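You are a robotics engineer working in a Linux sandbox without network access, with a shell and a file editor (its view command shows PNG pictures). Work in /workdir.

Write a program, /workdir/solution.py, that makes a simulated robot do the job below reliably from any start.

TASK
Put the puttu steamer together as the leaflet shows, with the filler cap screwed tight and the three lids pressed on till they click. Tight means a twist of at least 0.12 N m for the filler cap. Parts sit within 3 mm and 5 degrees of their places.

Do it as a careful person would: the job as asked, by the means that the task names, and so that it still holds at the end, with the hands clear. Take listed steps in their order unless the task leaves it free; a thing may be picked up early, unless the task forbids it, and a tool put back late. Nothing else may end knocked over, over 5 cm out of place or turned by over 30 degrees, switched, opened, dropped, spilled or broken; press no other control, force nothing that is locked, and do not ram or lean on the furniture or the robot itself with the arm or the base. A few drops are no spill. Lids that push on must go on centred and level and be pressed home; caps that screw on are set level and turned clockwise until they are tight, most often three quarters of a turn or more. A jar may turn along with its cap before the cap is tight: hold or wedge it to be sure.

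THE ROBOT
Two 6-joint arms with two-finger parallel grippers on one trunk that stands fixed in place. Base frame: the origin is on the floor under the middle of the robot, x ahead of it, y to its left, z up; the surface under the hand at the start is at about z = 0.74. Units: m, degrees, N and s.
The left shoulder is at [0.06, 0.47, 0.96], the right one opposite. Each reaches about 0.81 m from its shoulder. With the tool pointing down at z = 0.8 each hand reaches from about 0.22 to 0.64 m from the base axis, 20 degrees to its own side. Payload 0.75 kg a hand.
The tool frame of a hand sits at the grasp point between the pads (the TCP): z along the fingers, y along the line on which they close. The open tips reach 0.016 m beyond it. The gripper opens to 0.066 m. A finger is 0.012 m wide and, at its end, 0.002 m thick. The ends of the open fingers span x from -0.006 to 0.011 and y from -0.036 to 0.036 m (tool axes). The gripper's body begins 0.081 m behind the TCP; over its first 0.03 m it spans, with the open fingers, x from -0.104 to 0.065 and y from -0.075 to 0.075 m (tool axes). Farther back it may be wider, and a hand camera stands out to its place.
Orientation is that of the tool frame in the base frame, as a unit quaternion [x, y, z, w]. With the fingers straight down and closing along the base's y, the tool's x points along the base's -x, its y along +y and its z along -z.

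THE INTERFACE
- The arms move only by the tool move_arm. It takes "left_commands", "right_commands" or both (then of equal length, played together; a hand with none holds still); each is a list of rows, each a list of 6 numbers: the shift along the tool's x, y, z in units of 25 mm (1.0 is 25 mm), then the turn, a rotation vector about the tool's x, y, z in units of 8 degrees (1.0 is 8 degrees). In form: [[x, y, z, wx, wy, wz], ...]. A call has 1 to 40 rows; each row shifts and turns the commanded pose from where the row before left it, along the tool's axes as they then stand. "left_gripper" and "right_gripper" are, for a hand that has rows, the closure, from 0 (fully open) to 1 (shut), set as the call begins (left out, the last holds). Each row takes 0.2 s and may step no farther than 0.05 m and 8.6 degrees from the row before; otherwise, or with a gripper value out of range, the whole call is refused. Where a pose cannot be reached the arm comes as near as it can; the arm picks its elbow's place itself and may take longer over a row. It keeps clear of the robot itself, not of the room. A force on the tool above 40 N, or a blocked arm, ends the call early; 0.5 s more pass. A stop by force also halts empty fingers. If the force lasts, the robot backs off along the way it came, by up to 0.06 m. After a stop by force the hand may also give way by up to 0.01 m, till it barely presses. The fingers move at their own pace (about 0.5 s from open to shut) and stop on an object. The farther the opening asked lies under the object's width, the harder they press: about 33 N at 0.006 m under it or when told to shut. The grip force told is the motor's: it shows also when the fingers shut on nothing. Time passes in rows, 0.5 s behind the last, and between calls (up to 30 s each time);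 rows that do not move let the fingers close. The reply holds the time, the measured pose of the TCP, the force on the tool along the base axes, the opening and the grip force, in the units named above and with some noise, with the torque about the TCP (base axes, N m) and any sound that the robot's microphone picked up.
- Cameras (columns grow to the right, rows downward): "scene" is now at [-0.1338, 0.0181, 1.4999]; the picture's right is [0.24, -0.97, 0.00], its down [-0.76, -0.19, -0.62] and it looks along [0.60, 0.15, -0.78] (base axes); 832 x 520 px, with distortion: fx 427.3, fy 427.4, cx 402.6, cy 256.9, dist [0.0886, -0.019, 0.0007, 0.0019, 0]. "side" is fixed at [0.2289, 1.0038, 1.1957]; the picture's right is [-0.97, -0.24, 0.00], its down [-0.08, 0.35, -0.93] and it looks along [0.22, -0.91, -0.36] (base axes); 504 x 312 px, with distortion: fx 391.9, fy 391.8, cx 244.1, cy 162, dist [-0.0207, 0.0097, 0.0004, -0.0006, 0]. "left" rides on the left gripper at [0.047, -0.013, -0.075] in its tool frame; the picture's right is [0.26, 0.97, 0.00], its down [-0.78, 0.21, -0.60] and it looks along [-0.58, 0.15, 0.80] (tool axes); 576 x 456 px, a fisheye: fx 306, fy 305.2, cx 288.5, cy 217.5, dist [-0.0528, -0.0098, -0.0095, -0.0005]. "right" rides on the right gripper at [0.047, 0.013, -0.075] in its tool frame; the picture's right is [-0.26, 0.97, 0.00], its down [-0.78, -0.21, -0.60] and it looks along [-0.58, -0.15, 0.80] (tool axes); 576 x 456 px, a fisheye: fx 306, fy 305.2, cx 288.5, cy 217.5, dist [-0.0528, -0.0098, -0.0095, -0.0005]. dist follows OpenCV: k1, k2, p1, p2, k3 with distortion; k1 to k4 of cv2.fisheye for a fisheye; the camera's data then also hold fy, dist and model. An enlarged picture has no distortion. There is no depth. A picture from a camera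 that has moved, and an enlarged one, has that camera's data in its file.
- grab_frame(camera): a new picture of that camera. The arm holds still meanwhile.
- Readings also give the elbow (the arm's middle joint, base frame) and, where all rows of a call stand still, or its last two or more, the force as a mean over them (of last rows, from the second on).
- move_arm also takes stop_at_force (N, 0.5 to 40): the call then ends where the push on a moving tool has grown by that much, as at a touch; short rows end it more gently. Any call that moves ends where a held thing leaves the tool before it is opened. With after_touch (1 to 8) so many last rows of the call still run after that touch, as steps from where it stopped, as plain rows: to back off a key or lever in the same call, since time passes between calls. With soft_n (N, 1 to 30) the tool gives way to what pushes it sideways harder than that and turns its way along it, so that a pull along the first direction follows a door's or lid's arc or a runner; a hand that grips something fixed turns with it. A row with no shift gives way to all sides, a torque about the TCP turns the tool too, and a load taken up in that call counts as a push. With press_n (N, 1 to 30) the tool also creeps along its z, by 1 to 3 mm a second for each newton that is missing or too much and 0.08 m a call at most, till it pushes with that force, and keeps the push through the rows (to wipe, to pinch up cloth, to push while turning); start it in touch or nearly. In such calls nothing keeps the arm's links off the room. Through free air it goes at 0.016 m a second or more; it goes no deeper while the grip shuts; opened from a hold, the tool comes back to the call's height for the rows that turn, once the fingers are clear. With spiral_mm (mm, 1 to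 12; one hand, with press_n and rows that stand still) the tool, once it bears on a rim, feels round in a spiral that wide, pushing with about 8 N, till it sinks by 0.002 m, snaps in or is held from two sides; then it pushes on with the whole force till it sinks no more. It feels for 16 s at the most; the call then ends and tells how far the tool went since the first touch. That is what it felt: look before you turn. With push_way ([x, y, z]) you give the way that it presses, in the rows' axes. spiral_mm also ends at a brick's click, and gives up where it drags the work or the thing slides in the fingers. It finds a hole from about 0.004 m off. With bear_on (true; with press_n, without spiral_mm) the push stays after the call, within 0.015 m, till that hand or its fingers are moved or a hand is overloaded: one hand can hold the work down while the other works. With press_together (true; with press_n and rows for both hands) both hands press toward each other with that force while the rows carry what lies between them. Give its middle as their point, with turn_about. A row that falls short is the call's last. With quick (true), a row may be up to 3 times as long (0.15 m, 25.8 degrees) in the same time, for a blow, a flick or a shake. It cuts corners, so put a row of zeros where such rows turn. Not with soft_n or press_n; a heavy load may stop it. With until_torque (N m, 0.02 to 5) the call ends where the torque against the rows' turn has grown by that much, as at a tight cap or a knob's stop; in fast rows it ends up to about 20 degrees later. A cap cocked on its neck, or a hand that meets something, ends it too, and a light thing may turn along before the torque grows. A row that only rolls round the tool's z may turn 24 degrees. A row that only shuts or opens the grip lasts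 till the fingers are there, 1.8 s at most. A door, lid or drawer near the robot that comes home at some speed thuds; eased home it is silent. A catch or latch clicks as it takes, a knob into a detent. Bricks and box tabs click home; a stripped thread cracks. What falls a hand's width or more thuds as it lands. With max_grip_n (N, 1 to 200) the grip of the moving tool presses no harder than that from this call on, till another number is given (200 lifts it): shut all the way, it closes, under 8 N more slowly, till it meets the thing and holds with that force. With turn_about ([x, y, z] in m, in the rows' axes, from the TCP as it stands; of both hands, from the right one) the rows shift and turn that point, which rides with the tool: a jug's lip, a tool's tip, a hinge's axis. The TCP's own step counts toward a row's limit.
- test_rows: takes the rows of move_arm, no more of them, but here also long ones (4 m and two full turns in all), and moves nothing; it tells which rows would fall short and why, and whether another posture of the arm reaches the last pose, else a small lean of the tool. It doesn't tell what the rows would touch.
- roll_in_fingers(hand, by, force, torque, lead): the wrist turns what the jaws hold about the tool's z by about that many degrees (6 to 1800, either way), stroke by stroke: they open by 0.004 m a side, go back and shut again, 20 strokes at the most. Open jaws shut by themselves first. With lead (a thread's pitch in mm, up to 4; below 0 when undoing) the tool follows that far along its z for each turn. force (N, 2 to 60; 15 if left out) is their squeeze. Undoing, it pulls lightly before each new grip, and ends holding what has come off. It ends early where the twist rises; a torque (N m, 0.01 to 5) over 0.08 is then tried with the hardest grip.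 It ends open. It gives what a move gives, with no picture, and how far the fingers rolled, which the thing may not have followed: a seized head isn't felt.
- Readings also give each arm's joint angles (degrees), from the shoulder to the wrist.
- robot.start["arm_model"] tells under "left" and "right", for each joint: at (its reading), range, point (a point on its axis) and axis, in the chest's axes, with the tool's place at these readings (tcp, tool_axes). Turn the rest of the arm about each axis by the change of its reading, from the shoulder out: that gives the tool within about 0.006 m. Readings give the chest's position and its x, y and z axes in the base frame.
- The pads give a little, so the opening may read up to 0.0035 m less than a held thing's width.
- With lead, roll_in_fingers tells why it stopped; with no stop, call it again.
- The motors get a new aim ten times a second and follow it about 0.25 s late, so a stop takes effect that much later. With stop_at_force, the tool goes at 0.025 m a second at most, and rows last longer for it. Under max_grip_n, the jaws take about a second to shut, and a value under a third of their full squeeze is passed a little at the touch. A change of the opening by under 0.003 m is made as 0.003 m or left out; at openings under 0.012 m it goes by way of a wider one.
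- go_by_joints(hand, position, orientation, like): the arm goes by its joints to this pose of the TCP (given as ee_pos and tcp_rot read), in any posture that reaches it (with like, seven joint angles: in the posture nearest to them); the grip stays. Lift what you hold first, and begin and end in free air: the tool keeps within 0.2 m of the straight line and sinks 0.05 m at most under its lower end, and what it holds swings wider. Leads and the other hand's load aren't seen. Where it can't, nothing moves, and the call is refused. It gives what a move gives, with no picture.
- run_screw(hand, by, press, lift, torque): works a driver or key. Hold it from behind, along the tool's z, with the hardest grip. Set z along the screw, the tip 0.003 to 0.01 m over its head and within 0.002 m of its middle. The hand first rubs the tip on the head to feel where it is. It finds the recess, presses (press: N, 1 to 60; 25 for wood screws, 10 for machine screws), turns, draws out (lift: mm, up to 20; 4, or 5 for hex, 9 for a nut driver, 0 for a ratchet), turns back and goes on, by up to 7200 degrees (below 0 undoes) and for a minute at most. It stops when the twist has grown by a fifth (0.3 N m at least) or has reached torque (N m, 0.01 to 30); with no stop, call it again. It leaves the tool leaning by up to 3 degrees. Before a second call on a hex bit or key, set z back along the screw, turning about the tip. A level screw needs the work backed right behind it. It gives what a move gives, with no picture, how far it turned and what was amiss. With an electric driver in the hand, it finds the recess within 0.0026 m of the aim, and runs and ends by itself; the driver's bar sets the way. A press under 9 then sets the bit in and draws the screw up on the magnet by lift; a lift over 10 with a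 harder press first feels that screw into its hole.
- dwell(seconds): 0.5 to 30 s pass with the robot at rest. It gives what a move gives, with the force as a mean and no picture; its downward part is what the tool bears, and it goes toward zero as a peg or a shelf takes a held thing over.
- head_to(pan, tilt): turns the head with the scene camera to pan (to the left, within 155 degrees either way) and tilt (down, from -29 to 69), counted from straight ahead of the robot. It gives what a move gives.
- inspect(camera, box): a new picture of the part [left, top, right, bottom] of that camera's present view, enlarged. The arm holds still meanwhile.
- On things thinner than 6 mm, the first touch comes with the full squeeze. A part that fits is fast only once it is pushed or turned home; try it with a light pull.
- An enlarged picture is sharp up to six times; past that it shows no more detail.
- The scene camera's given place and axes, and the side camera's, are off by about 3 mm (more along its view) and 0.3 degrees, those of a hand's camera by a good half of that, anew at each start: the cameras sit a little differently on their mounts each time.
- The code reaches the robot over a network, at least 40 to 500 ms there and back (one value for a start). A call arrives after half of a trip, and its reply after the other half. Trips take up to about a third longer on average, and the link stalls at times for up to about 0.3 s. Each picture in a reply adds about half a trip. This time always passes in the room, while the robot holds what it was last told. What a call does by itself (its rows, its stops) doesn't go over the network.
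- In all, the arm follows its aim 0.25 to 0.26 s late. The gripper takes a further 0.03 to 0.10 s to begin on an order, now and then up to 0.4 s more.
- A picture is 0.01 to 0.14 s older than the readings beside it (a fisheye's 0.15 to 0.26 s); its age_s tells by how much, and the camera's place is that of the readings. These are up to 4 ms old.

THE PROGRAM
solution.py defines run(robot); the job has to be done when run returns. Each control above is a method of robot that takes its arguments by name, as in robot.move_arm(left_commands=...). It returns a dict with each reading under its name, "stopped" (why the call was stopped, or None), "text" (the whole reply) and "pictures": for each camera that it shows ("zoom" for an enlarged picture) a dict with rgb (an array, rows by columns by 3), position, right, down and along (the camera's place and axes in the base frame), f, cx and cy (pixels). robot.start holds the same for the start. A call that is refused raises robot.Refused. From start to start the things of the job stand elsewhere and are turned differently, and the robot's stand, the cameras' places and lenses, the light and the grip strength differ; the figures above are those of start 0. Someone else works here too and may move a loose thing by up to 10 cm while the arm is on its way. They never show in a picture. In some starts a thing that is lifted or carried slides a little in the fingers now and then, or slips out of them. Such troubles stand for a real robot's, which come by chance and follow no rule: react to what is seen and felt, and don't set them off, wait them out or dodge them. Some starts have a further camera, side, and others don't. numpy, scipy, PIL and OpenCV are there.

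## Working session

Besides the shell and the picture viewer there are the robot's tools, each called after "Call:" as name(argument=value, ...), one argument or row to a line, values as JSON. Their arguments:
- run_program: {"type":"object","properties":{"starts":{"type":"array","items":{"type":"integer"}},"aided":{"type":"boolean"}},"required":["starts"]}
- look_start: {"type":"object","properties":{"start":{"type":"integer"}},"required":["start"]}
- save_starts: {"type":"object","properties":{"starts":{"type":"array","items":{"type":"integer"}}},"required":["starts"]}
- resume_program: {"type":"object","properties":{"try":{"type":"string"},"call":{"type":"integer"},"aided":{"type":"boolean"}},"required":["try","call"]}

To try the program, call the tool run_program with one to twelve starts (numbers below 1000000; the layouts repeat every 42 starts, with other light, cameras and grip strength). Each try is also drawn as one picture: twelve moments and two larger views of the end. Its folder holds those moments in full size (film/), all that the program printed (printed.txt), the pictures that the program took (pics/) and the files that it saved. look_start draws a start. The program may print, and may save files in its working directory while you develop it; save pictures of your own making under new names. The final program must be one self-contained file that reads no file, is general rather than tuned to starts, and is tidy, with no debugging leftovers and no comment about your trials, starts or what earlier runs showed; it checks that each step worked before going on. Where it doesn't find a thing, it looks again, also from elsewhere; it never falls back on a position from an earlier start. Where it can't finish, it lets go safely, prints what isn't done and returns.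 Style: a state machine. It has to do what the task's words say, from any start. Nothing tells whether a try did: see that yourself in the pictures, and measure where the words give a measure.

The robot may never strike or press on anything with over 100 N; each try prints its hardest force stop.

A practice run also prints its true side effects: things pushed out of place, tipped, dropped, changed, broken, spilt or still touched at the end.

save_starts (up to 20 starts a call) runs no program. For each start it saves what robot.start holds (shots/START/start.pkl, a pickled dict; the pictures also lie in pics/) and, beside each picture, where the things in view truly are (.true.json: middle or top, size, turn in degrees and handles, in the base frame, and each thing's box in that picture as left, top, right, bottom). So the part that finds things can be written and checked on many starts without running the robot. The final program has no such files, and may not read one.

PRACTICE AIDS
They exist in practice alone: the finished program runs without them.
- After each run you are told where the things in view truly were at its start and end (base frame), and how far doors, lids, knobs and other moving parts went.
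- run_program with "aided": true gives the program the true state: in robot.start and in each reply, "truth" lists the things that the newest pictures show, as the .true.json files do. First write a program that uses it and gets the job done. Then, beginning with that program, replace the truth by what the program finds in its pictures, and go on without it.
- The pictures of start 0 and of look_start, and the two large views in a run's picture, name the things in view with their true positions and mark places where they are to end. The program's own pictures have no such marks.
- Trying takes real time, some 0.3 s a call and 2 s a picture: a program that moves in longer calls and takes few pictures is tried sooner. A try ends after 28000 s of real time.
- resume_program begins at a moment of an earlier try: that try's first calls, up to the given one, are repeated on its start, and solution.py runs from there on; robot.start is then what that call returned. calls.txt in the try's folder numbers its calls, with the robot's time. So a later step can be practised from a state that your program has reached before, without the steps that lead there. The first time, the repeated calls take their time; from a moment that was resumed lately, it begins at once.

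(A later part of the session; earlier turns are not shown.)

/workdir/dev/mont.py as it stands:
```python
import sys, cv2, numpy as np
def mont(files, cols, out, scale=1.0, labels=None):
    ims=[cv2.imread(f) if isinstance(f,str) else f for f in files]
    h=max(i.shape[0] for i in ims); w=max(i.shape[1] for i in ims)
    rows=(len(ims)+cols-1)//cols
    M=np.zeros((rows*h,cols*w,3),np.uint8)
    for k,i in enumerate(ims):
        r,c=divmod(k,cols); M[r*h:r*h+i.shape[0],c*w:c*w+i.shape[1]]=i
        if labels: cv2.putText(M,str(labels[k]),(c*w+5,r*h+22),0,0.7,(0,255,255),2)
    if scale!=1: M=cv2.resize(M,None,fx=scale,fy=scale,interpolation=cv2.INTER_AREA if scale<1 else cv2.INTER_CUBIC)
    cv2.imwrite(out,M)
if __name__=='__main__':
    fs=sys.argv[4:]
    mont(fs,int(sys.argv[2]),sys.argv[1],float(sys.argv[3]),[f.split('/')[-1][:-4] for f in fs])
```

View /workdir/tmp/m.png

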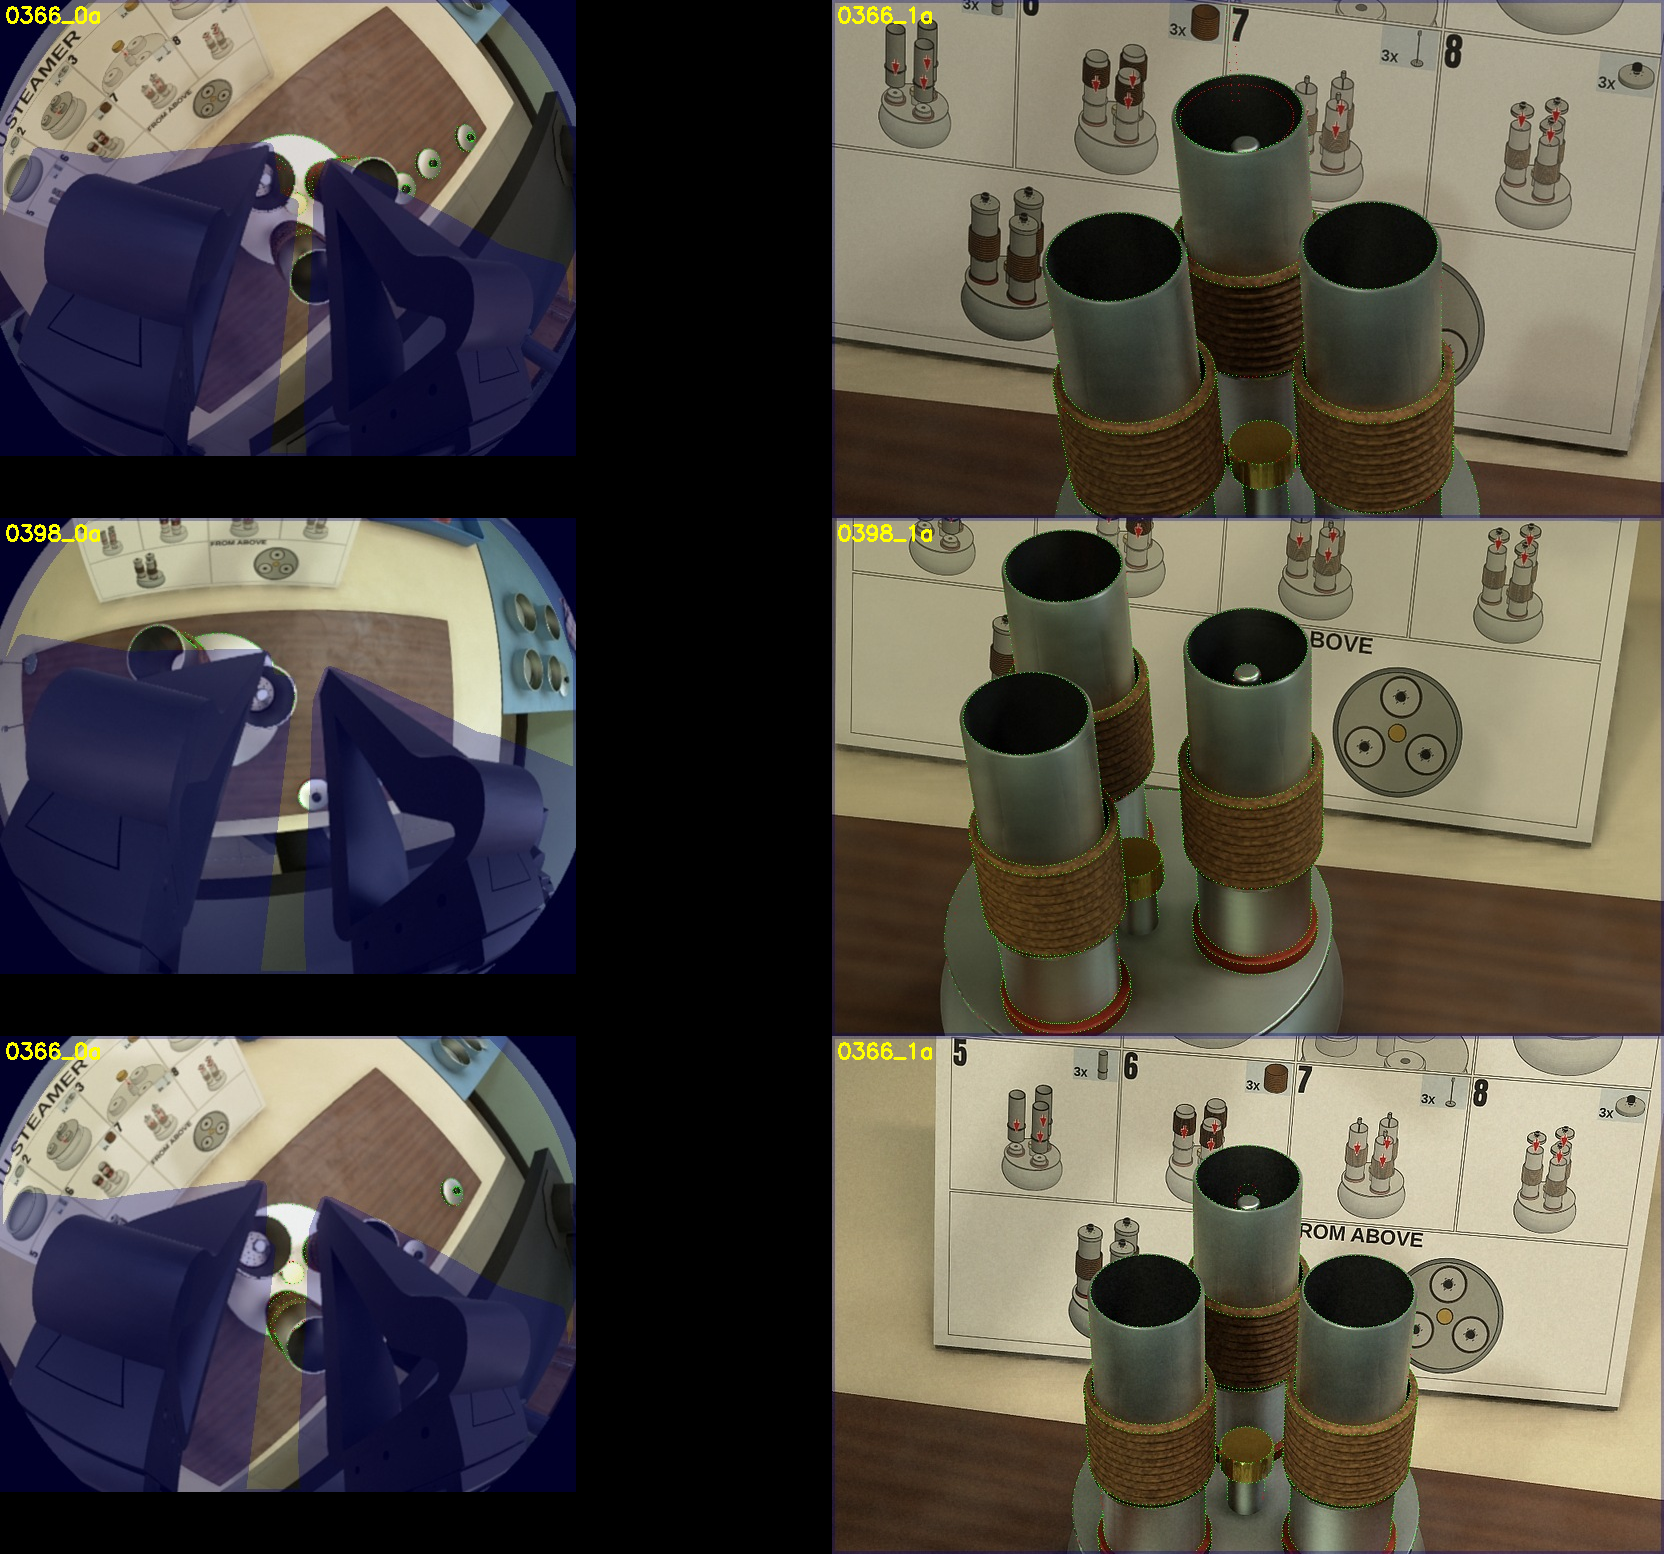

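```bash
cd /workdir; for s in 55 61; do L=runs/026_start$s/log.txt; grep -n TROUBLE $L | head; n=$(grep -n "sleeve doesn't sit" $L | head -1 | cut -d: -f1); sed -n "$((n-42)),$((n+12))p" $L | grep -v "followed\|settle" | cut -c1-220; done
```

```text
252: 177  347.0 TROUBLE the fingers don't get round the tube
405: 275  542.0 TROUBLE the sleeve doesn't sit in its place
413: 277  551.2 TROUBLE the sleeve is not where it was
424: 290  559.9 TROUBLE the sleeve doesn't sit in its place
432: 292  574.3 TROUBLE the sleeve is not where it was
434: 293  576.9 TROUBLE the left arm doesn't reach there
436: 294  577.8 TROUBLE the left arm doesn't reach there
438: 295  578.6 TROUBLE the left arm doesn't reach there
440: 296  579.4 TROUBLE the left arm doesn't reach there
 255  495.4 look True 0 0.91/1015 tube 1.00/43 plate 0.86/133 | 0.96/1181 tube 0.98/280 plate 0.97/97 u 1.6 low:
 255  495.4 CHECK tube [-0.54  0.17  0.67] 0.1541
 255  495.4 state choose [('sleeve', 0)] left cpu 60 wall 2071
 255  495.4 plans [(2.0, 'left', array([ 0.31, -0.1 ,  0.75]), -30)]
 255  495.4 state approach [('sleeve', 0)] left cpu 60 wall 2072
 257  502.3 look True 0 0.92/437 sleeve 0.92/165 u 3.8 low:
 257  502.3 state grasp [('sleeve', 0)] left cpu 61 wall 2089
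 259  507.4 grasp sleeve 0.0584 [-0.35 -0.16  0.11 -0.03 -0.16  0.31]
 260  509.8 state carry [('sleeve', 0)] left cpu 61 wall 2111
 260  509.8 way 1.6912 [-21.48  45.08  59.48 -27.77  68.54 -96.18] 0.0
 261  515.8 state align [('sleeve', 0)] left cpu 62 wall 2130
 263  515.8 look True 0 0.90/734 sleeve 0.93/168 tube 0.95/40 | 0.94/728 sleeve 0.80/162 tube 0.99/152 u 3.3 low:ring 0.54/49
 263  515.8 seen [  0.78   0.51 122.99] [  1.85   0.66 122.64] 0.7429 [-0.55 -0.49 -0.44  0.26 -0.51  0.15]
 264  519.9 state hook [('sleeve', 0)] left cpu 63 wall 2149
 265  522.4 hook [-4.08  3.33  4.45] [-0.51 -0.22 -0.08 -0.04 -0.09  0.05] [-1.   0.4 -1.7]
 266  524.6 hook [ 1.6  -1.55  5.47] [-1.86  0.17  1.02  0.16  0.12  0.05] [-2.9  2.  -2.9]
 267  527.7 hook [ 2.39 -2.53 -7.95] [-0.96 -0.51  0.04 -0.05  0.03 -0.08] [ 3.8 -2.2  1.4]
 268  529.7 hook [ -0.45   1.03 -13.21] [-0.65  0.56  0.8   0.06  0.24  0.1 ] [ 0.   0.3 -0.9]
 268  529.7 state lower [('sleeve', 0)] left cpu 63 wall 2196
 269  532.1 lower 71.7917 [ 0.01  0.24 71.69] [ 6.5 -1.8  0.7]
 270  534.9 lower 31.6855 [-0.26  1.54 31.62] [-2.   0.1 -1.9]
 271  537.8 lower -2.0 [ 0.38 -1.14  0.89] [-0.4  0.9  1.1]
 271  537.8 state release [('sleeve', 0)] left cpu 63 wall 2228
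 273  542.0 state check [('sleeve', 0)] left cpu 63 wall 2243
 275  542.0 pose sleeve 0.855 147
 275  542.0 pose sleeve 0.9002 144
 275  542.0 look False 0 0.92/798 sleeve 0.92/13 tube 1.00/40 | 0.89/925 sleeve 0.47/147 tube 0.99/203 u 2.0 low:sleeve 0.50/160
 275  542.0 look True 1 0.89/813 sleeve 0.45/27 tube 1.00/40 | 0.96/899 sleeve 0.87/133 tube 1.00/191 u 3.2 low:
 275  542.0 CHECK sleeve [-5.18 -0.95  5.82] 1.4258
 275  542.0 TROUBLE the sleeve doesn't sit in its place
 275  542.0 state choose [('sleeve', 0)] left cpu 65 wall 2250
 275  542.0 plans [(5.5, 'left', array([0.52, 0.18, 0.9 ]), -46)]
 275  542.0 state approach [('sleeve', 0)] left cpu 68 wall 2253
 277  551.2 look False 0 0.84/537 sleeve 0.25/41 u 3.4 low:sleeve 0.25/41
 277  551.2 look False 1 0.85/532 sleeve 0.30/55 u 1.8 low:sleeve 0.30/55
 277  551.2 look False 3 0.86/545 sleeve 0.27/26 u 1.4 low:ring 0.52/31,sleeve 0.27/26
 277  551.2 TROUBLE the sleeve is not where it was
 277  551.2 state recover [('sleeve', 0)] left cpu 70 wall 2277
 279  556.2 state review [('sleeve', 0)] left cpu 70 wall 2287
173: 120  252.2 TROUBLE the ring doesn't sit in its place
253: 161  350.9 TROUBLE the ring doesn't sit in its place
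439: 259  585.1 TROUBLE the sleeve doesn't sit in its place
453: 264  611.0 TROUBLE no free way for the left arm
 248  562.1 state hook [('sleeve', 0)] left cpu 64 wall 2116
 249  564.6 hook [-2.68  2.48  4.3 ] [ 0.52 -1.01 -0.2   0.09  0.03  0.12] [ 5.1 -5.   1.3]
 250  567.0 hook [ 2.29 -2.63  3.58] [-1.06 -0.16 -0.86  0.17  0.11  0.2 ] [-2.4  2.8 -1.6]
 251  570.1 hook [ 2.13 -3.41 -7.32] [-1.05 -0.74  0.68 -0.05 -0.05 -0.15] [ 6.5 -5.3  2.5]
 252  572.3 hook [ -1.13   0.86 -13.13] [-1.71  0.44  0.86  0.1   0.06 -0.07] [ 0.3 -1.1 -0.9]
 252  572.3 state lower [('sleeve', 0)] left cpu 64 wall 2165
 253  575.1 lower 71.8694 [ 0.19 -0.67 70.83] [ 8.  -5.9  2.2]
 254  578.1 lower 30.8296 [-0.45  0.41 32.79] [-4.9  4.4 -3.1]
 255  580.5 lower 18.0 [ 0.38  0.52 18.87] [-0.9  1.5 -2.4]
 255  580.5 state release [('sleeve', 0)] left cpu 64 wall 2199
 257  585.1 state check [('sleeve', 0)] left cpu 64 wall 2210
 259  585.1 pose sleeve 0.8367 143
 259  585.1 pose sleeve 0.8427 143
 259  585.1 pose sleeve 0.5104 182
 259  585.1 pose sleeve 0.3168 223
 259  585.1 pose sleeve 0.3559 259
 259  585.1 pose sleeve 0.3009 287
 259  585.1 pose sleeve 0.2694 322
 259  585.1 pose sleeve 0.2648 315
 259  585.1 pose sleeve 0.2495 363
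 259  585.1 pose sleeve 0.2598 376
 259  585.1 pose sleeve 0.347 378
 259  585.1 pose sleeve 0.324 373
 259  585.1 pose sleeve 0.29 385
 259  585.1 pose sleeve 0.2548 301
 259  585.1 pose sleeve 0.2469 270
 259  585.1 pose sleeve 0.2237 269
 259  585.1 pose sleeve 0.222 272
 259  585.1 pose sleeve 0.2265 262
 259  585.1 look False 0 0.81/695 sleeve 0.89/18 tube 0.90/40 | 0.87/823 sleeve 0.50/137 tube 0.98/134 u 2.6 low:sleeve 0.54/155
 259  585.1 look False 1 0.83/692 sleeve 0.94/17 tube 0.95/40 | 0.87/819 sleeve 0.48/138 tube 1.00/133 u 2.1 low:sleeve 0.53/155
 259  585.1 look True 3 0.81/706 sleeve 0.54/31 tube 0.95/40 | 0.94/769 sleeve 0.90/122 tube 0.99/100 u 2.2 low:
 259  585.1 CHECK sleeve [-4.24  0.76  3.36] 0.2024
 259  585.1 TROUBLE the sleeve doesn't sit in its place
 259  585.1 state choose [('sleeve', 0)] left cpu 69 wall 2221
 259  585.1 plans [(6.3, 'left', array([0.52, 0.18, 0.9 ]), -46)]
 259  585.1 state approach [('sleeve', 0)] left cpu 72 wall 2224
 261  601.5 look False 0 0.80/559 sleeve 0.36/35 u 3.4 low:sleeve 0.36/35
 261  601.5 look False 1 0.78/566 sleeve 0.51/29 u 2.2 low:ring 0.48/31,sleeve 0.51/29
 261  601.5 look True 3 0.79/558 sleeve 0.94/17 u 2.0 low:ring 0.20/30
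 261  601.5 state grasp [('sleeve', 0)] left cpu 74 wall 2259
 263  608.4 grasp sleeve 0.0575 [ 0.21 -0.79  2.61 -0.44 -0.35 -0.28]
 264  611.0 state carry [('sleeve', 0)] left cpu 74 wall 2289
```

```bash
cd /workdir; python3 dev/mont.py tmp/m.png 2 1 runs/026_start55/ov/0275_1a.jpg runs/026_start55/ov/0275_1b.jpg runs/026_start61/ov/0259_1a.jpg runs/026_start61/ov/0259_1d.jpg
```

```text
(no output)
```

View /workdir/tmp/m.png

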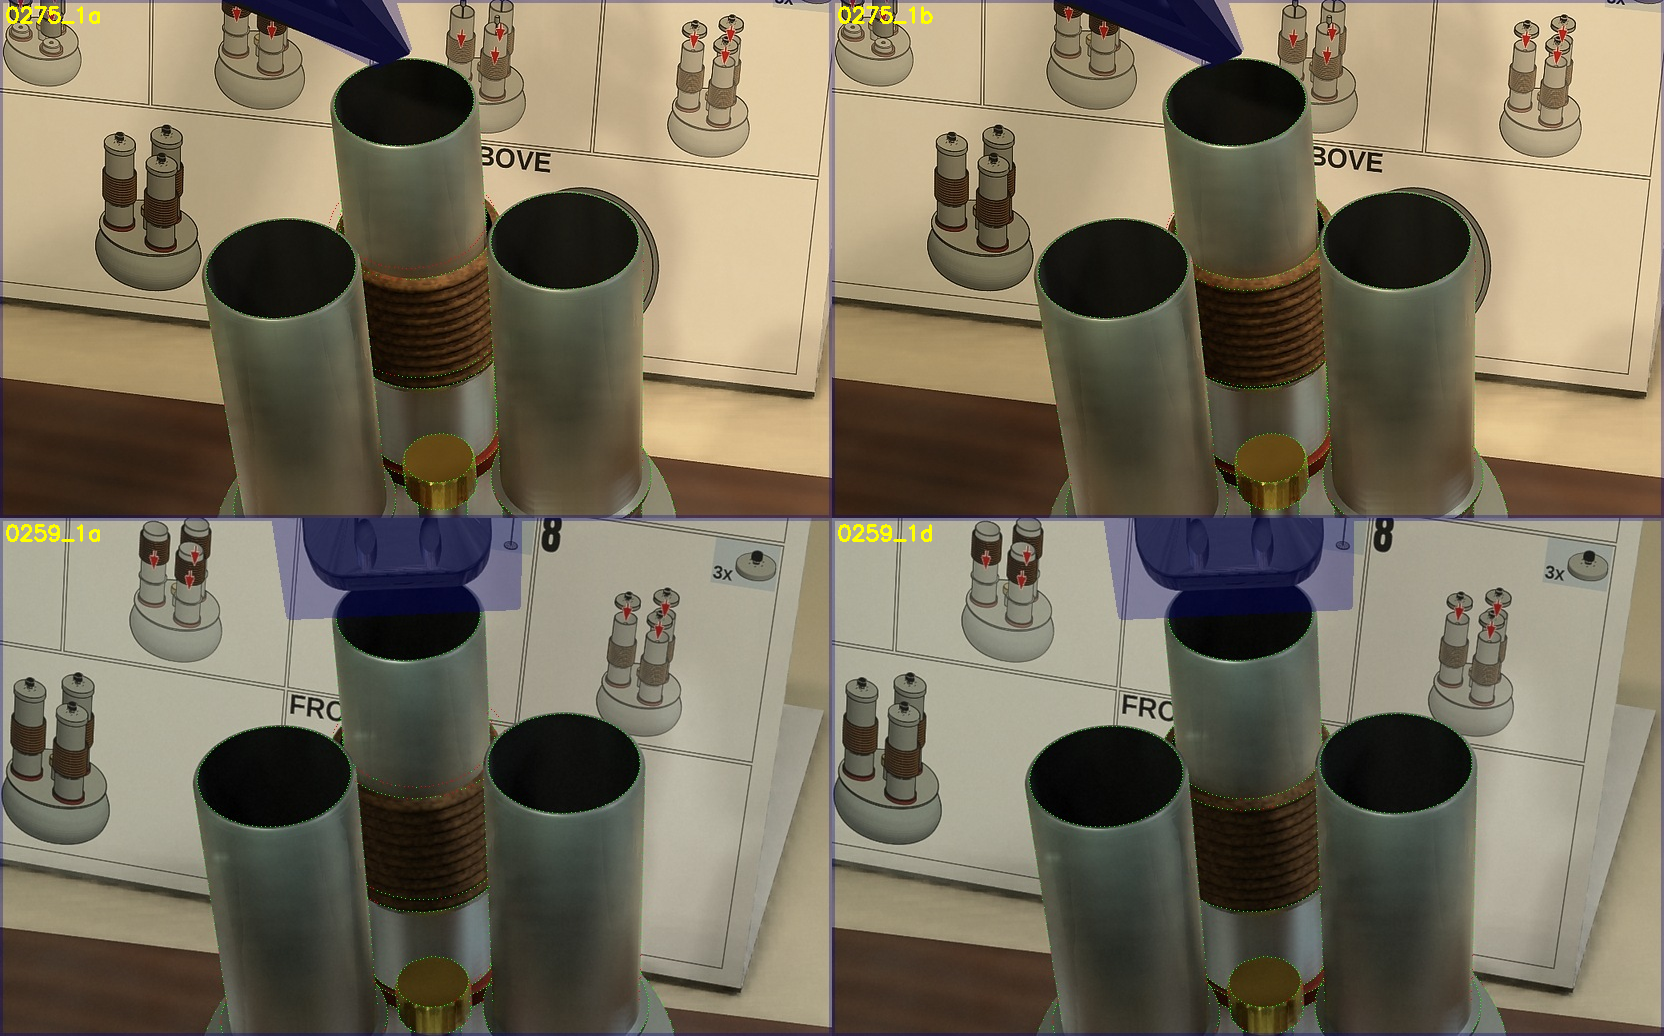

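```bash
cd /workdir; for s in 52 54 56 57 59; do echo "== $s"; grep TROUBLE runs/026_start$s/log.txt | cut -c1-90| head -8; done;  L=runs/026_start55/log.txt; n=$(grep -n "get round" $L | head -1 | cut -d: -f1); sed -n "$((n-9)),$((n+22))p" $L | cut -c1-250; L=runs/026_start54/log.txt; n=$(grep -n "lid doesn't go" $L | head -1 | cut -d: -f1); sed -n "$((n-22)),$((n+32))p" $L | grep -v "followed\|settle" | cut -c1-220
```

```text
== 52
  33   50.5 TROUBLE the plate is not where it was
 198  377.5 TROUBLE the ring doesn't sit in its place
== 54
 384  925.4 TROUBLE the lid doesn't go on
== 56
 124  258.8 TROUBLE the ring doesn't sit in its place
 134  281.2 TROUBLE the ring doesn't sit in its place
 175  378.1 TROUBLE the ring is not seen in its place
 186  392.9 TROUBLE no ring is to be seen
 193  392.9 TROUBLE no ring is to be seen
 200  392.9 TROUBLE no ring is to be seen
 207  392.9 TROUBLE no ring is to be seen
== 57
  72  123.0 TROUBLE the cap doesn't take the thread
 164  318.4 TROUBLE the ring doesn't sit in its place
 174  338.0 TROUBLE the ring is not seen in its place
 187  351.7 TROUBLE the ring doesn't sit in its place
 206  399.8 TROUBLE the ring doesn't sit in its place
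 215  419.7 TROUBLE the ring doesn't sit in its place
 227  430.5 TROUBLE the ring doesn't sit in its place
 236  430.5 TROUBLE the ring doesn't sit in its place
== 59
 366  868.1 TROUBLE the sieve is not seen in its place
 379  882.5 TROUBLE the sieve is not seen in its place
 389  882.5 TROUBLE the sieve is not seen in its place
 399  882.5 TROUBLE the sieve is not seen in its place
 421  955.0 TROUBLE the sieve sticks
 173  332.8 CHECK tube [ 0.15 -0.7   0.47] 0.1488
 173  332.8 state choose [('tube', 1)] left cpu 41 wall 1468
 173  332.8 plans [(5.8, 'right', array([ 0.65, -0.1 ,  0.74]), 50)]
 173  332.8 state approach [('tube', 1)] right cpu 41 wall 1468
 174  338.7 followed 0.28 True [24.65 -5.34 94.57  2.83 91.22 62.57] [ 0.06 -0.12  0.44 -0.1  -0.61  0.18] [ 51.66 -35.54  31.3   14.61  31.57 209.8 ] [ 2.72 -1.87  1.65  0.77  1.66 11.04] [ 0.21 -0.9   0.07  0.01 -0.23  0.3 ] [ 0.01  0.23 -0.63 -0.0
 175  343.2 followed 0.28 True [ 42.9   72.43  16.28 -44.49  62.17  62.89] [-0.39  0.66 -2.41  0.81  0.86 -1.2 ] [ 66.89  77.96 -76.91 -42.91 -29.22 123.07] [ 1.33  1.55 -1.53 -0.86 -0.58  2.45] [-0.27  0.27 -3.34  0.37  0.56 -1.12] [-0.01  0.1  -0.4
 176  343.2 look True 0 1.00/142 tube 1.00/78 u 4.1 low:
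 176  343.2 state grasp [('tube', 1)] right cpu 42 wall 1497
 177  347.0 followed 0.045 True [ 43.19  75.85  19.92 -47.17  57.33  68.52] [-0.08 -0.15 -1.3   0.51  0.3  -0.99] [-0.11  4.08  1.23 -1.87 -3.98  4.42] [ 0.    0.21  0.34 -0.25 -0.38  0.46] [-0.19 -0.4  -1.61  0.21  0.16 -1.05] [-0.11  0.24 -0.57  0.
 177  347.0 TROUBLE the fingers don't get round the tube
 177  347.0 state recover [('tube', 1)] right cpu 42 wall 1506
 179  350.5 followed 0.07 True [ 43.28  74.03  14.57 -44.25  63.15  62.53] [ 0.02  1.72 -3.43  0.63  1.18 -1.32] [-0.   -1.93 -6.72  3.5   6.13 -7.01] [ 0.   -0.01 -0.99  0.36  0.73 -0.77] [-0.09 -0.67 -4.64  0.75  1.58 -1.8 ] [-0.11  0.24 -0.71  0.3
 179  350.5 state review [('tube', 1)] right cpu 42 wall 1514
 180  355.6 followed 0.28 True [-23.75  -4.85  92.88  -1.34  91.03 -59.94] [-0.43  0.19  0.06 -0.25 -0.57 -0.08] [ -67.01  -77.16   74.88   43.53   29.07 -123.79] [-2.99 -3.44  3.34  1.94  1.3  -5.52] [-0.68 -0.59 -0.52  0.34  0.06 -0.7 ] [-0.11  0.2
 181  355.6 look True 0 0.93/1361 plate 0.91/534 u 1.8 low:
 187  355.6 state choose [('tube', 1)] right cpu 43 wall 1552
 187  355.6 plans [(5.3, 'right', array([ 0.65, -0.1 ,  0.74]), -46)]
 187  355.6 state approach [('tube', 1)] right cpu 44 wall 1553
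 188  363.2 followed 0.28 True [  40.96   67.07   25.    -35.96   54.17 -127.99] [-0.09  0.62 -2.11  0.74  0.92 -1.  ] [ 64.29  72.12 -67.82 -34.87 -37.44 -68.12] [ 1.48  1.66 -1.56 -0.8  -0.86 -1.56] [-0.17  0.43 -3.45  0.72  0.8  -1.65] [-0.22  0.2
 189  363.2 look True 0 0.94/216 tube 0.99/64 u 4.0 low:
 189  363.2 state grasp [('tube', 1)] right cpu 44 wall 1572
 190  367.0 followed 0.045 True [  40.8    69.79   30.3   -39.4    47.51 -122.26] [-0.05 -0.47  0.21  0.14 -0.51 -0.08] [-0.25  3.33  3.2  -2.71 -5.74  4.73] [ 0.    0.22  0.25 -0.25 -0.36  0.38] [-0.29 -0.52 -0.51  0.28 -0.47 -0.58] [-0.24  0.43 -0.
 191  368.6 settle [0.77 1.18 4.09] [ 0.03  0.   -0.45] [ 0.06  0.   -0.83] [ 0.01 -0.01 -0.29]
 192  370.1 grasp tube 0.0488 [-0.13 -0.23 -1.09 -0.44  0.06 -0.28]
 193  372.5 followed 0.05 True [  40.92   68.6    27.11  -37.53   51.52 -125.53] [ 0.01 -0.37 -0.3  -0.07  0.17 -0.05] [ 0.   -1.64 -2.58  2.13  3.34 -3.33] [ 0.   -0.17 -0.38  0.26  0.44 -0.41] [-0.23 -2.66 -1.73  0.4   0.56 -0.86] [-0.24  0.32 -0.9
 193  372.5 state carry [('tube', 1)] right cpu 44 wall 1601
 193  372.5 way 1.559 [ 73.2   62.72  42.04 -49.21  66.91 -91.36] 0.0
 194  378.2 followed 0.18 True [ 73.2   61.33  40.57 -48.36  68.83 -93.63] [-0.01 -1.06  1.25 -0.54 -0.49  0.48] [ 32.29  -7.64  13.17 -10.9   17.47  31.85] [ 0.    0.23  0.41 -0.17 -0.44  0.5 ] [-0.25 -1.19  0.51 -0.5  -0.43 -0.06] [-0.24  0.32 -1. 
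 194  378.2 state align [('tube', 1)] right cpu 45 wall 1622
 196  378.2 look True 0 0.91/1068 tube 0.56/62 | 0.86/685 tube 0.00/0 u 7.9 low:tube 0.56/62,lid 0.22/100
 196  378.2 look True 1 0.92/1064 tube 0.68/57 | 0.86/685 tube 0.00/0 u 8.0 low:lid 0.22/100
 196  378.2 seen [-1.43  0.87 15.81] [-1.79  1.59 13.73] 0.5706 [ 1.52 -1.91  0.72  0.65  0.76  0.67]
 373  895.6 look True 0 0.96/226 lid 0.94/141 u 3.2 low:
 373  895.6 state grasp [('lid', 0)] left cpu 97 wall 2992
 375  900.7 grasp lid 0.0143 [ 0.89  0.11  0.48  0.18 -0.04  0.29]
 376  903.3 state carry [('lid', 0)] left cpu 97 wall 3012
 376  903.3 way 0.1686 [ -28.08   40.65   47.06   -7.04   75.6  -151.4 ] 0.0
 377  910.0 state align [('lid', 0)] left cpu 98 wall 3028
 379  910.0 look True 0 0.92/436 lid 0.91/92 tube 0.00/0 | 0.94/1225 lid 0.93/154 tube 0.95/96 u 1.9 low:
 379  910.0 seen [ 0.27 -0.   23.14] [-0.33  0.2  24.15] 0.2685 [-0.07  0.41 -0.97  0.33  0.4   0.12]
 380  915.0 state hook [('lid', 0)] left cpu 100 wall 3044
 381  917.4 hook [-3.37  3.77  3.38] [ 0.19  0.39 -1.12 -0.06  0.08  0.24] [ 0.  -0.5 -1. ]
 382  919.8 hook [ 2.23 -1.67  4.94] [-0.12  0.29  0.44  0.01 -0.03  0.14] [ 4.2 -2.9  1.5]
 383  923.2 hook [ 2.62 -1.08  1.94] [ 0.06  1.11  5.92 -0.23 -0.26 -0.21] [-9.   4.1 -4. ]
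 384  925.4 hook [ 0.93 -0.18  0.37] [ 0.64  0.21  4.33 -0.44 -0.58  0.11] [ 5.3 -3.5  3.1]
 384  925.4 TROUBLE the lid doesn't go on
 384  925.4 state recover [('lid', 0)] left cpu 100 wall 3085
 386  929.0 state carry [('lid', 0)] left cpu 100 wall 3094
 386  929.0 way 0.6073 [ -26.     45.9    38.2   -12.41   84.6  -130.51] 0.0
 387  932.7 state align [('lid', 0)] left cpu 100 wall 3103
 389  932.7 look True 0 0.95/535 lid 0.86/93 tube 0.00/0 | 0.94/1217 lid 0.91/153 tube 0.93/96 u 1.5 low:
 389  932.7 seen [ 0.59 -0.47 24.9 ] [ 0.61 -0.3  24.28] 0.3684 [-0.01  0.01  0.45  0.15 -0.27  0.05]
 390  937.7 state hook [('lid', 0)] left cpu 101 wall 3119
 391  940.3 hook [-5.42  3.55  3.67] [-1.59 -0.18 -0.79 -0.03  0.32 -0.2 ] [-3.6  1.2 -2.6]
 392  942.7 hook [ 2.24 -1.75  3.75] [ 0.09  0.2  -0.68  0.16  0.28 -0.14] [ 3.2 -0.9  0.7]
 393  946.1 hook [ 1.75 -0.2  -4.11] [-0.74  1.64 -0.1   0.1   0.15 -0.27] [-0.3  0.8 -1.3]
 394  948.1 hook [ 1.12 -0.32 -3.43] [ 1.12 -0.01  0.56 -0.18 -0.06 -0.06] [ 9.3 -5.2  4.1]
 394  948.1 state press [('lid', 0)] left cpu 101 wall 3162
 395  949.8 press 6 [-0.07  2.06  0.91] [-1.8  0.3  6. ] 
 396  951.4 press 12 [-0.25  2.15  0.58] [ 4.7 -2.8 15.2] 
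 397  953.0 press 17 [-0.3   3.5   0.64] [-0.7 -1.  16.1] 
 398  954.7 HEARD heard: snap
 398  954.7 press 21 [-0.57  5.41 -0.52] [-2.3 -0.3 19.2] snap
 398  954.7 state release [('lid', 0)] left cpu 101 wall 3204
 401  959.6 state check [('lid', 0)] left cpu 101 wall 3220
 403  959.6 pose lid 0.9324 375
 403  959.6 look True 0 0.92/673 lid 0.85/138 tube 0.00/0 | 0.93/1332 lid 0.90/238 tube 0.86/36 u 1.8 low:sieve 0.57/57
 403  959.6 CHECK lid [-0.03  0.23 -0.42] 0.4003
 403  959.6 state choose [('lid', 1)] left cpu 102 wall 3226
 403  959.6 plans [(0.3, 'left', array([ 0.35, -0.08,  0.75]), -20)]
```

```bash
cd /workdir; for s in 52 54 61; do grep -E " (press [0-9]|hook \[|CHECK lid)" runs/026_start$s/log.txt | awk '/CHECK lid/{p=1} {a[NR]=$0} END{for(i=1;i<=NR;i++) if (a[i] ~ /press|CHECK/) {if (a[i] ~ /press 6 /) {print a[i-2]; print a[i-1]}; print a[i]}}' | cut -c1-120; done; L=runs/026_start57/log.txt; n=$(grep -n "take the thread" $L | head -1 | cut -d: -f1); sed -n "$((n-22)),$((n+22))p" $L | grep -v "followed" | cut -c1-200
```

```text
 482 1076.5 hook [ 1.56 -2.05 -3.9 ] [-0.29  0.33  0.12 -0.08  0.07 -0.17] [ 6.6 -6.   3.3]
 483 1078.4 hook [-0.4  -0.41 -5.31] [-0.26 -0.51 -1.3   0.04  0.08 -0.14] [ 0.4 -0.4 -0.3]
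 484 1079.9 press 6 [-0.82  0.33  1.26] [ 8.5 -6.5 12.6] 
 485 1081.3 press 12 [-2.38  1.59  1.4 ] [ 1.3  0.3 12. ] 
 486 1082.8 press 17 [-2.85  2.2   1.12] [ 0.2  0.5 15.6] 
 487 1084.3 press 21 [-3.09  2.9   0.21] [-0.7  1.6 17.2] snap
 492 1089.1 CHECK lid [-0.5  -0.24  0.17] 0.41
 505 1122.7 hook [-1.35  1.84 -4.28] [ 0.18 -1.14 -0.27  0.06  0.35  0.01] [-1.   1.5 -3. ]
 506 1124.5 hook [-0.18 -0.95 -4.45] [ 0.48 -0.96 -0.43  0.02  0.54  0.14] [-2.4  3.  -2.9]
 507 1126.0 press 6 [-0.56  0.11  1.21] [-1.2  1.4  7.9] 
 508 1127.4 press 12 [-0.55  0.42  1.  ] [ 2.  -3.4 15.3] 
 509 1128.9 press 17 [-0.67  2.69  0.04] [ 3.  -3.7 18.5] snap
 514 1133.3 CHECK lid [-0.31  0.05 -0.04] 0.5962
 548 1216.9 hook [ 0.73 -2.8  -3.74] [-0.78 -0.53  0.27  0.03  0.12 -0.24] [-0.4  0.3 -1.7]
 549 1218.8 hook [ 0.46 -1.28 -3.91] [ 0.74 -1.05  0.09 -0.11 -0.03 -0.24] [ 1.3 -0.3 -0.7]
 550 1220.2 press 6 [-0.96  0.5   1.27] [1.1 0.4 6.4] 
 551 1221.7 press 12 [-0.96  0.52  1.01] [ 1.8 -0.7 14. ] 
 552 1223.2 press 17 [-1.57  0.75  0.71] [ 3.1 -0.6 18. ] 
 553 1224.6 press 21 [-2.89  1.65 -0.15] [ 0.6  0.2 18.9] snap
 558 1230.4 CHECK lid [-0.67  0.04  0.23] 0.4752
 393  946.1 hook [ 1.75 -0.2  -4.11] [-0.74  1.64 -0.1   0.1   0.15 -0.27] [-0.3  0.8 -1.3]
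 394  948.1 hook [ 1.12 -0.32 -3.43] [ 1.12 -0.01  0.56 -0.18 -0.06 -0.06] [ 9.3 -5.2  4.1]
 395  949.8 press 6 [-0.07  2.06  0.91] [-1.8  0.3  6. ] 
 396  951.4 press 12 [-0.25  2.15  0.58] [ 4.7 -2.8 15.2] 
 397  953.0 press 17 [-0.3   3.5   0.64] [-0.7 -1.  16.1] 
 398  954.7 press 21 [-0.57  5.41 -0.52] [-2.3 -0.3 19.2] snap
 403  959.6 CHECK lid [-0.03  0.23 -0.42] 0.4003
 417  998.9 hook [ 1.29 -2.03 -4.74] [-0.02  0.87 -0.73  0.08  0.22 -0.06] [-0.2  0.6 -1. ]
 418 1000.9 hook [ 1.06 -0.82 -3.24] [ 1.35 -0.1   0.76 -0.04  0.04 -0.07] [ 2.6 -1.6  0.3]
 419 1002.5 press 6 [-0.85  0.65  1.28] [ 1.6 -1.7  8.5] 
 420 1004.2 press 12 [-1.27  1.42  0.87] [ 5.9 -4.8 16.6] 
 421 1005.8 press 17 [-1.73  1.78  0.84] [ 6.7 -4.9 20.4] 
 422 1007.4 press 21 [-2.27  2.84 -0.09] [ 0.1  1.2 18. ] snap
 427 1012.3 CHECK lid [ 0.24 -0.17 -0.48] 0.3733
 442 1054.8 hook [-0.73  2.81 -3.35] [ 0.05 -0.1   0.65 -0.05  0.05  0.15] [ 0.4 -0.1 -0.9]
 443 1056.8 hook [-0.11  1.49 -5.16] [-1.06  0.98 -1.15  0.02  0.14  0.17] [-3.6  1.1 -3. ]
 444 1058.4 press 6 [-0.17  1.82  1.14] [-1.6  0.2  7.7] 
 445 1060.1 press 12 [-0.12  2.04  0.89] [ 3.6 -2.1 15.8] 
 446 1061.7 press 17 [ 0.12  3.43 -0.15] [ 1.  -1.3 17.1] snap
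 451 1066.5 CHECK lid [ 0.33 -0.47 -0.63] 0.1801
 411 1007.9 hook [ 0.58 -2.48 -1.45] [-1.6  -0.79  2.56  0.02  0.    0.02] [ 1.8 -0.6  1.5]
 412 1010.0 hook [-0.72 -0.3  -3.33] [-0.67 -0.45  0.67  0.07  0.02  0.01] [ 4.1 -3.4  0.9]
 413 1011.6 press 6 [-2.21  1.64  1.95] [ 3.3 -2.1  7.5] 
 414 1013.3 press 12 [-1.81  1.41  1.61] [ 5.7 -4.5 15.3] 
 415 1015.0 press 17 [-1.95  2.3   1.54] [ 5.7 -4.9 18.7] 
 416 1016.6 press 21 [-2.81  2.94  0.57] [ 5.1 -3.1 19.3] snap
 421 1021.3 CHECK lid [0.13 0.05 0.68] 0.3247
 434 1056.9 hook [-0.31 -0.96 -5.01] [-2.33  0.85 -0.97  0.34  0.34 -0.36] [ 3.3 -2.6  0.8]
 435 1058.9 hook [-0.96  0.16 -2.57] [-1.    0.13  1.42 -0.06 -0.05  0.14] [ 6.7 -3.7  2.5]
 436 1060.5 press 6 [-2.58  2.67  1.14] [ 2.8 -1.9  6.4] 
 437 1062.2 press 12 [-2.34  2.87  0.77] [ 2.9 -3.2 14.1] 
 438 1063.7 press 17 [-2.15  3.08  0.39] [ 0.8 -2.2 16.8] 
 439 1065.3 press 21 [-2.21  3.7  -0.59] [ 5.2 -5.  22.4] snap
 444 1070.0 CHECK lid [-0.51  0.06  0.17] 0.4617
 457 1107.8 hook [-1.45  1.27 -2.26] [ 0.75 -0.75  1.73 -0.07 -0.04 -0.07] [ 0.5 -0.6 -1.1]
 458 1109.8 hook [ 0.63 -0.75 -3.49] [ 0.8  -0.58  0.52 -0.05  0.1   0.07] [-1.1  0.7 -1.4]
 459 1111.4 press 6 [-0.79  1.09  0.71] [ 1.2 -2.   6.5] 
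 460 1113.0 press 12 [-0.57  1.05  0.41] [ 2.7 -1.2 16.1] 
 461 1114.6 press 17 [-1.56  2.13 -0.43] [ 2.4 -2.6 18.5] snap
 466 1119.5 CHECK lid [-0.51  0.01  0.14] 0.1634
  51   88.6 state carry [('cap', 0)] left cpu 14 wall 316
  51   88.6 way 0.0467 [-34.05  48.1   57.17   1.21  73.2  -91.54] 0.0
  52   94.7 state align [('cap', 0)] left cpu 14 wall 332
  54   94.7 look True 0 0.97/684 cap 0.91/63 plate 0.96/434 | 0.94/1048 cap 0.97/24 plate 0.90/604 u 1.7 low:
  54   94.7 seen [-0.17 -0.38 29.26] [ 0.02 -0.35 29.22] 1.2734 [ 0.02 -0.02  0.21  0.21  1.02  0.  ]
  57   98.4 look True 0 0.95/696 cap 0.94/65 plate 0.93/442 | 0.94/1020 cap 0.97/24 plate 0.91/577 u 5.3 low:
  57   98.4 seen [ 2.07 -0.51 13.43] [ 1.58 -0.12 13.54] 0.6926 [ 0.14  0.04 -0.14  0.42  1.18 -0.  ]
  58  101.4 settle [-0.74 -1.25 -0.52] [-0.16  0.   -0.  ] [-0.3   0.   -0.04] [ 0.01 -0.04  0.05]
  59  103.2 settle [-1.02 -1.04 -0.69] [-0.16  0.    0.06] [-0.33  0.    0.32] [-0.01 -0.02  0.39]
  60  104.8 settle [-0.15 -1.41  1.1 ] [-0.14  0.   -0.14] [-0.35  0.   -0.32] [-0.11 -0.   -0.09]
  61  106.6 settle [-1.02  0.42  0.64] [-0.02 -0.23  0.28] [-0.05 -1.15  0.66] [ 0.03 -0.04  0.23]
  62  108.3 settle [-1.67  0.67  1.37] [-0.04 -0.42  0.47] [-0.09 -1.57  0.85] [-0.03 -0.33  0.22]
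  63  110.0 settle [-2.32  1.29 -0.5 ] [-0.03 -0.29  0.6 ] [-0.06 -1.21  0.98] [ 0.03 -0.21  0.47]
  64  111.8 settle [-1.72  0.48 -0.05] [-0.06 -0.22  0.4 ] [-0.12 -1.14  0.78] [ 0.01 -0.14  0.27]
  65  113.6 settle [-1.43  0.31  0.08] [-0.06  0.    0.24] [-0.12  0.    0.62] [-0.   -0.02  0.11]
  65  113.6 state enter [('cap', 0)] left cpu 16 wall 399
  66  116.0 enter 8.0 [ 0.57 -1.59  8.94] [-1.3  0.9  5.3]
  67  118.5 enter 8.0 [ 1.23 -3.27  9.76] [-6.4  5.8 -0.7]
  67  118.5 state start_thread [('cap', 0)] left cpu 16 wall 423
  72  123.0 look True 0 0.95/667 cap 0.94/66 plate 0.95/412 | 0.96/1006 cap 0.92/26 plate 0.95/560 u 1.3 low:
  72  123.0 TROUBLE the cap doesn't take the thread
  72  123.0 state recover [('cap', 0)] left cpu 16 wall 457
  74  128.0 state carry [('cap', 0)] left cpu 17 wall 480
  74  128.0 way 0.0343 [-34.49  48.1   57.12   2.24  73.14 -62.25] 0.0
  75  132.8 state align [('cap', 0)] left cpu 17 wall 495
  77  132.8 look True 0 0.97/974 cap 0.99/65 plate 0.95/528 | 0.95/1063 cap 1.00/36 plate 0.92/607 u 1.8 low:
  77  132.8 seen [ 1.74 -1.5  24.55] [ 1.83 -1.38 24.74] 0.5665 [ 0.16  0.14 -0.11 -0.28  0.32  0.01]
  80  136.5 look True 0 0.96/964 cap 0.97/63 plate 0.95/570 | 0.95/1013 cap 0.93/29 plate 0.92/564 u 3.8 low:
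  80  136.5 seen [ 1.92 -0.05 11.69] [ 1.57 -0.25 11.72] 0.4597 [ 0.29  0.19 -0.26 -0.35  0.52  0.01]
  81  139.6 settle [-0.8  -1.13  1.29] [-0.15  0.   -0.01] [-0.29  0.   -0.12] [-0.16 -0.01 -0.05]
  81  139.6 state enter [('cap', 0)] left cpu 18 wall 530
  82  141.9 enter 8.0 [ 0.09 -0.16  5.07] [ 1.9 -1.3 -0.5]
  82  141.9 state start_thread [('cap', 0)] left cpu 18 wall 543
  83  143.2 state screw [('cap', 0)] left cpu 18 wall 554
  85  150.9 stroke False 139.664 [ 0.64 -0.96  3.64] [0.   0.11 0.04] [ 1.7 -1.3  4.8]
  85  150.9 state regrip [('cap', 0)] left cpu 19 wall 605
  90  157.6 look True 0 0.95/1016 cap 0.93/122 plate 0.96/532 u 1.9 low:
  90  157.6 regrip [ 0.14 -0.25  4.6 ]
  92  161.9 settle [-1.88  1.39 -0.77] [0.01 0.   0.44] [0.02 0.   0.82] [-0.   -0.04  0.08]
```

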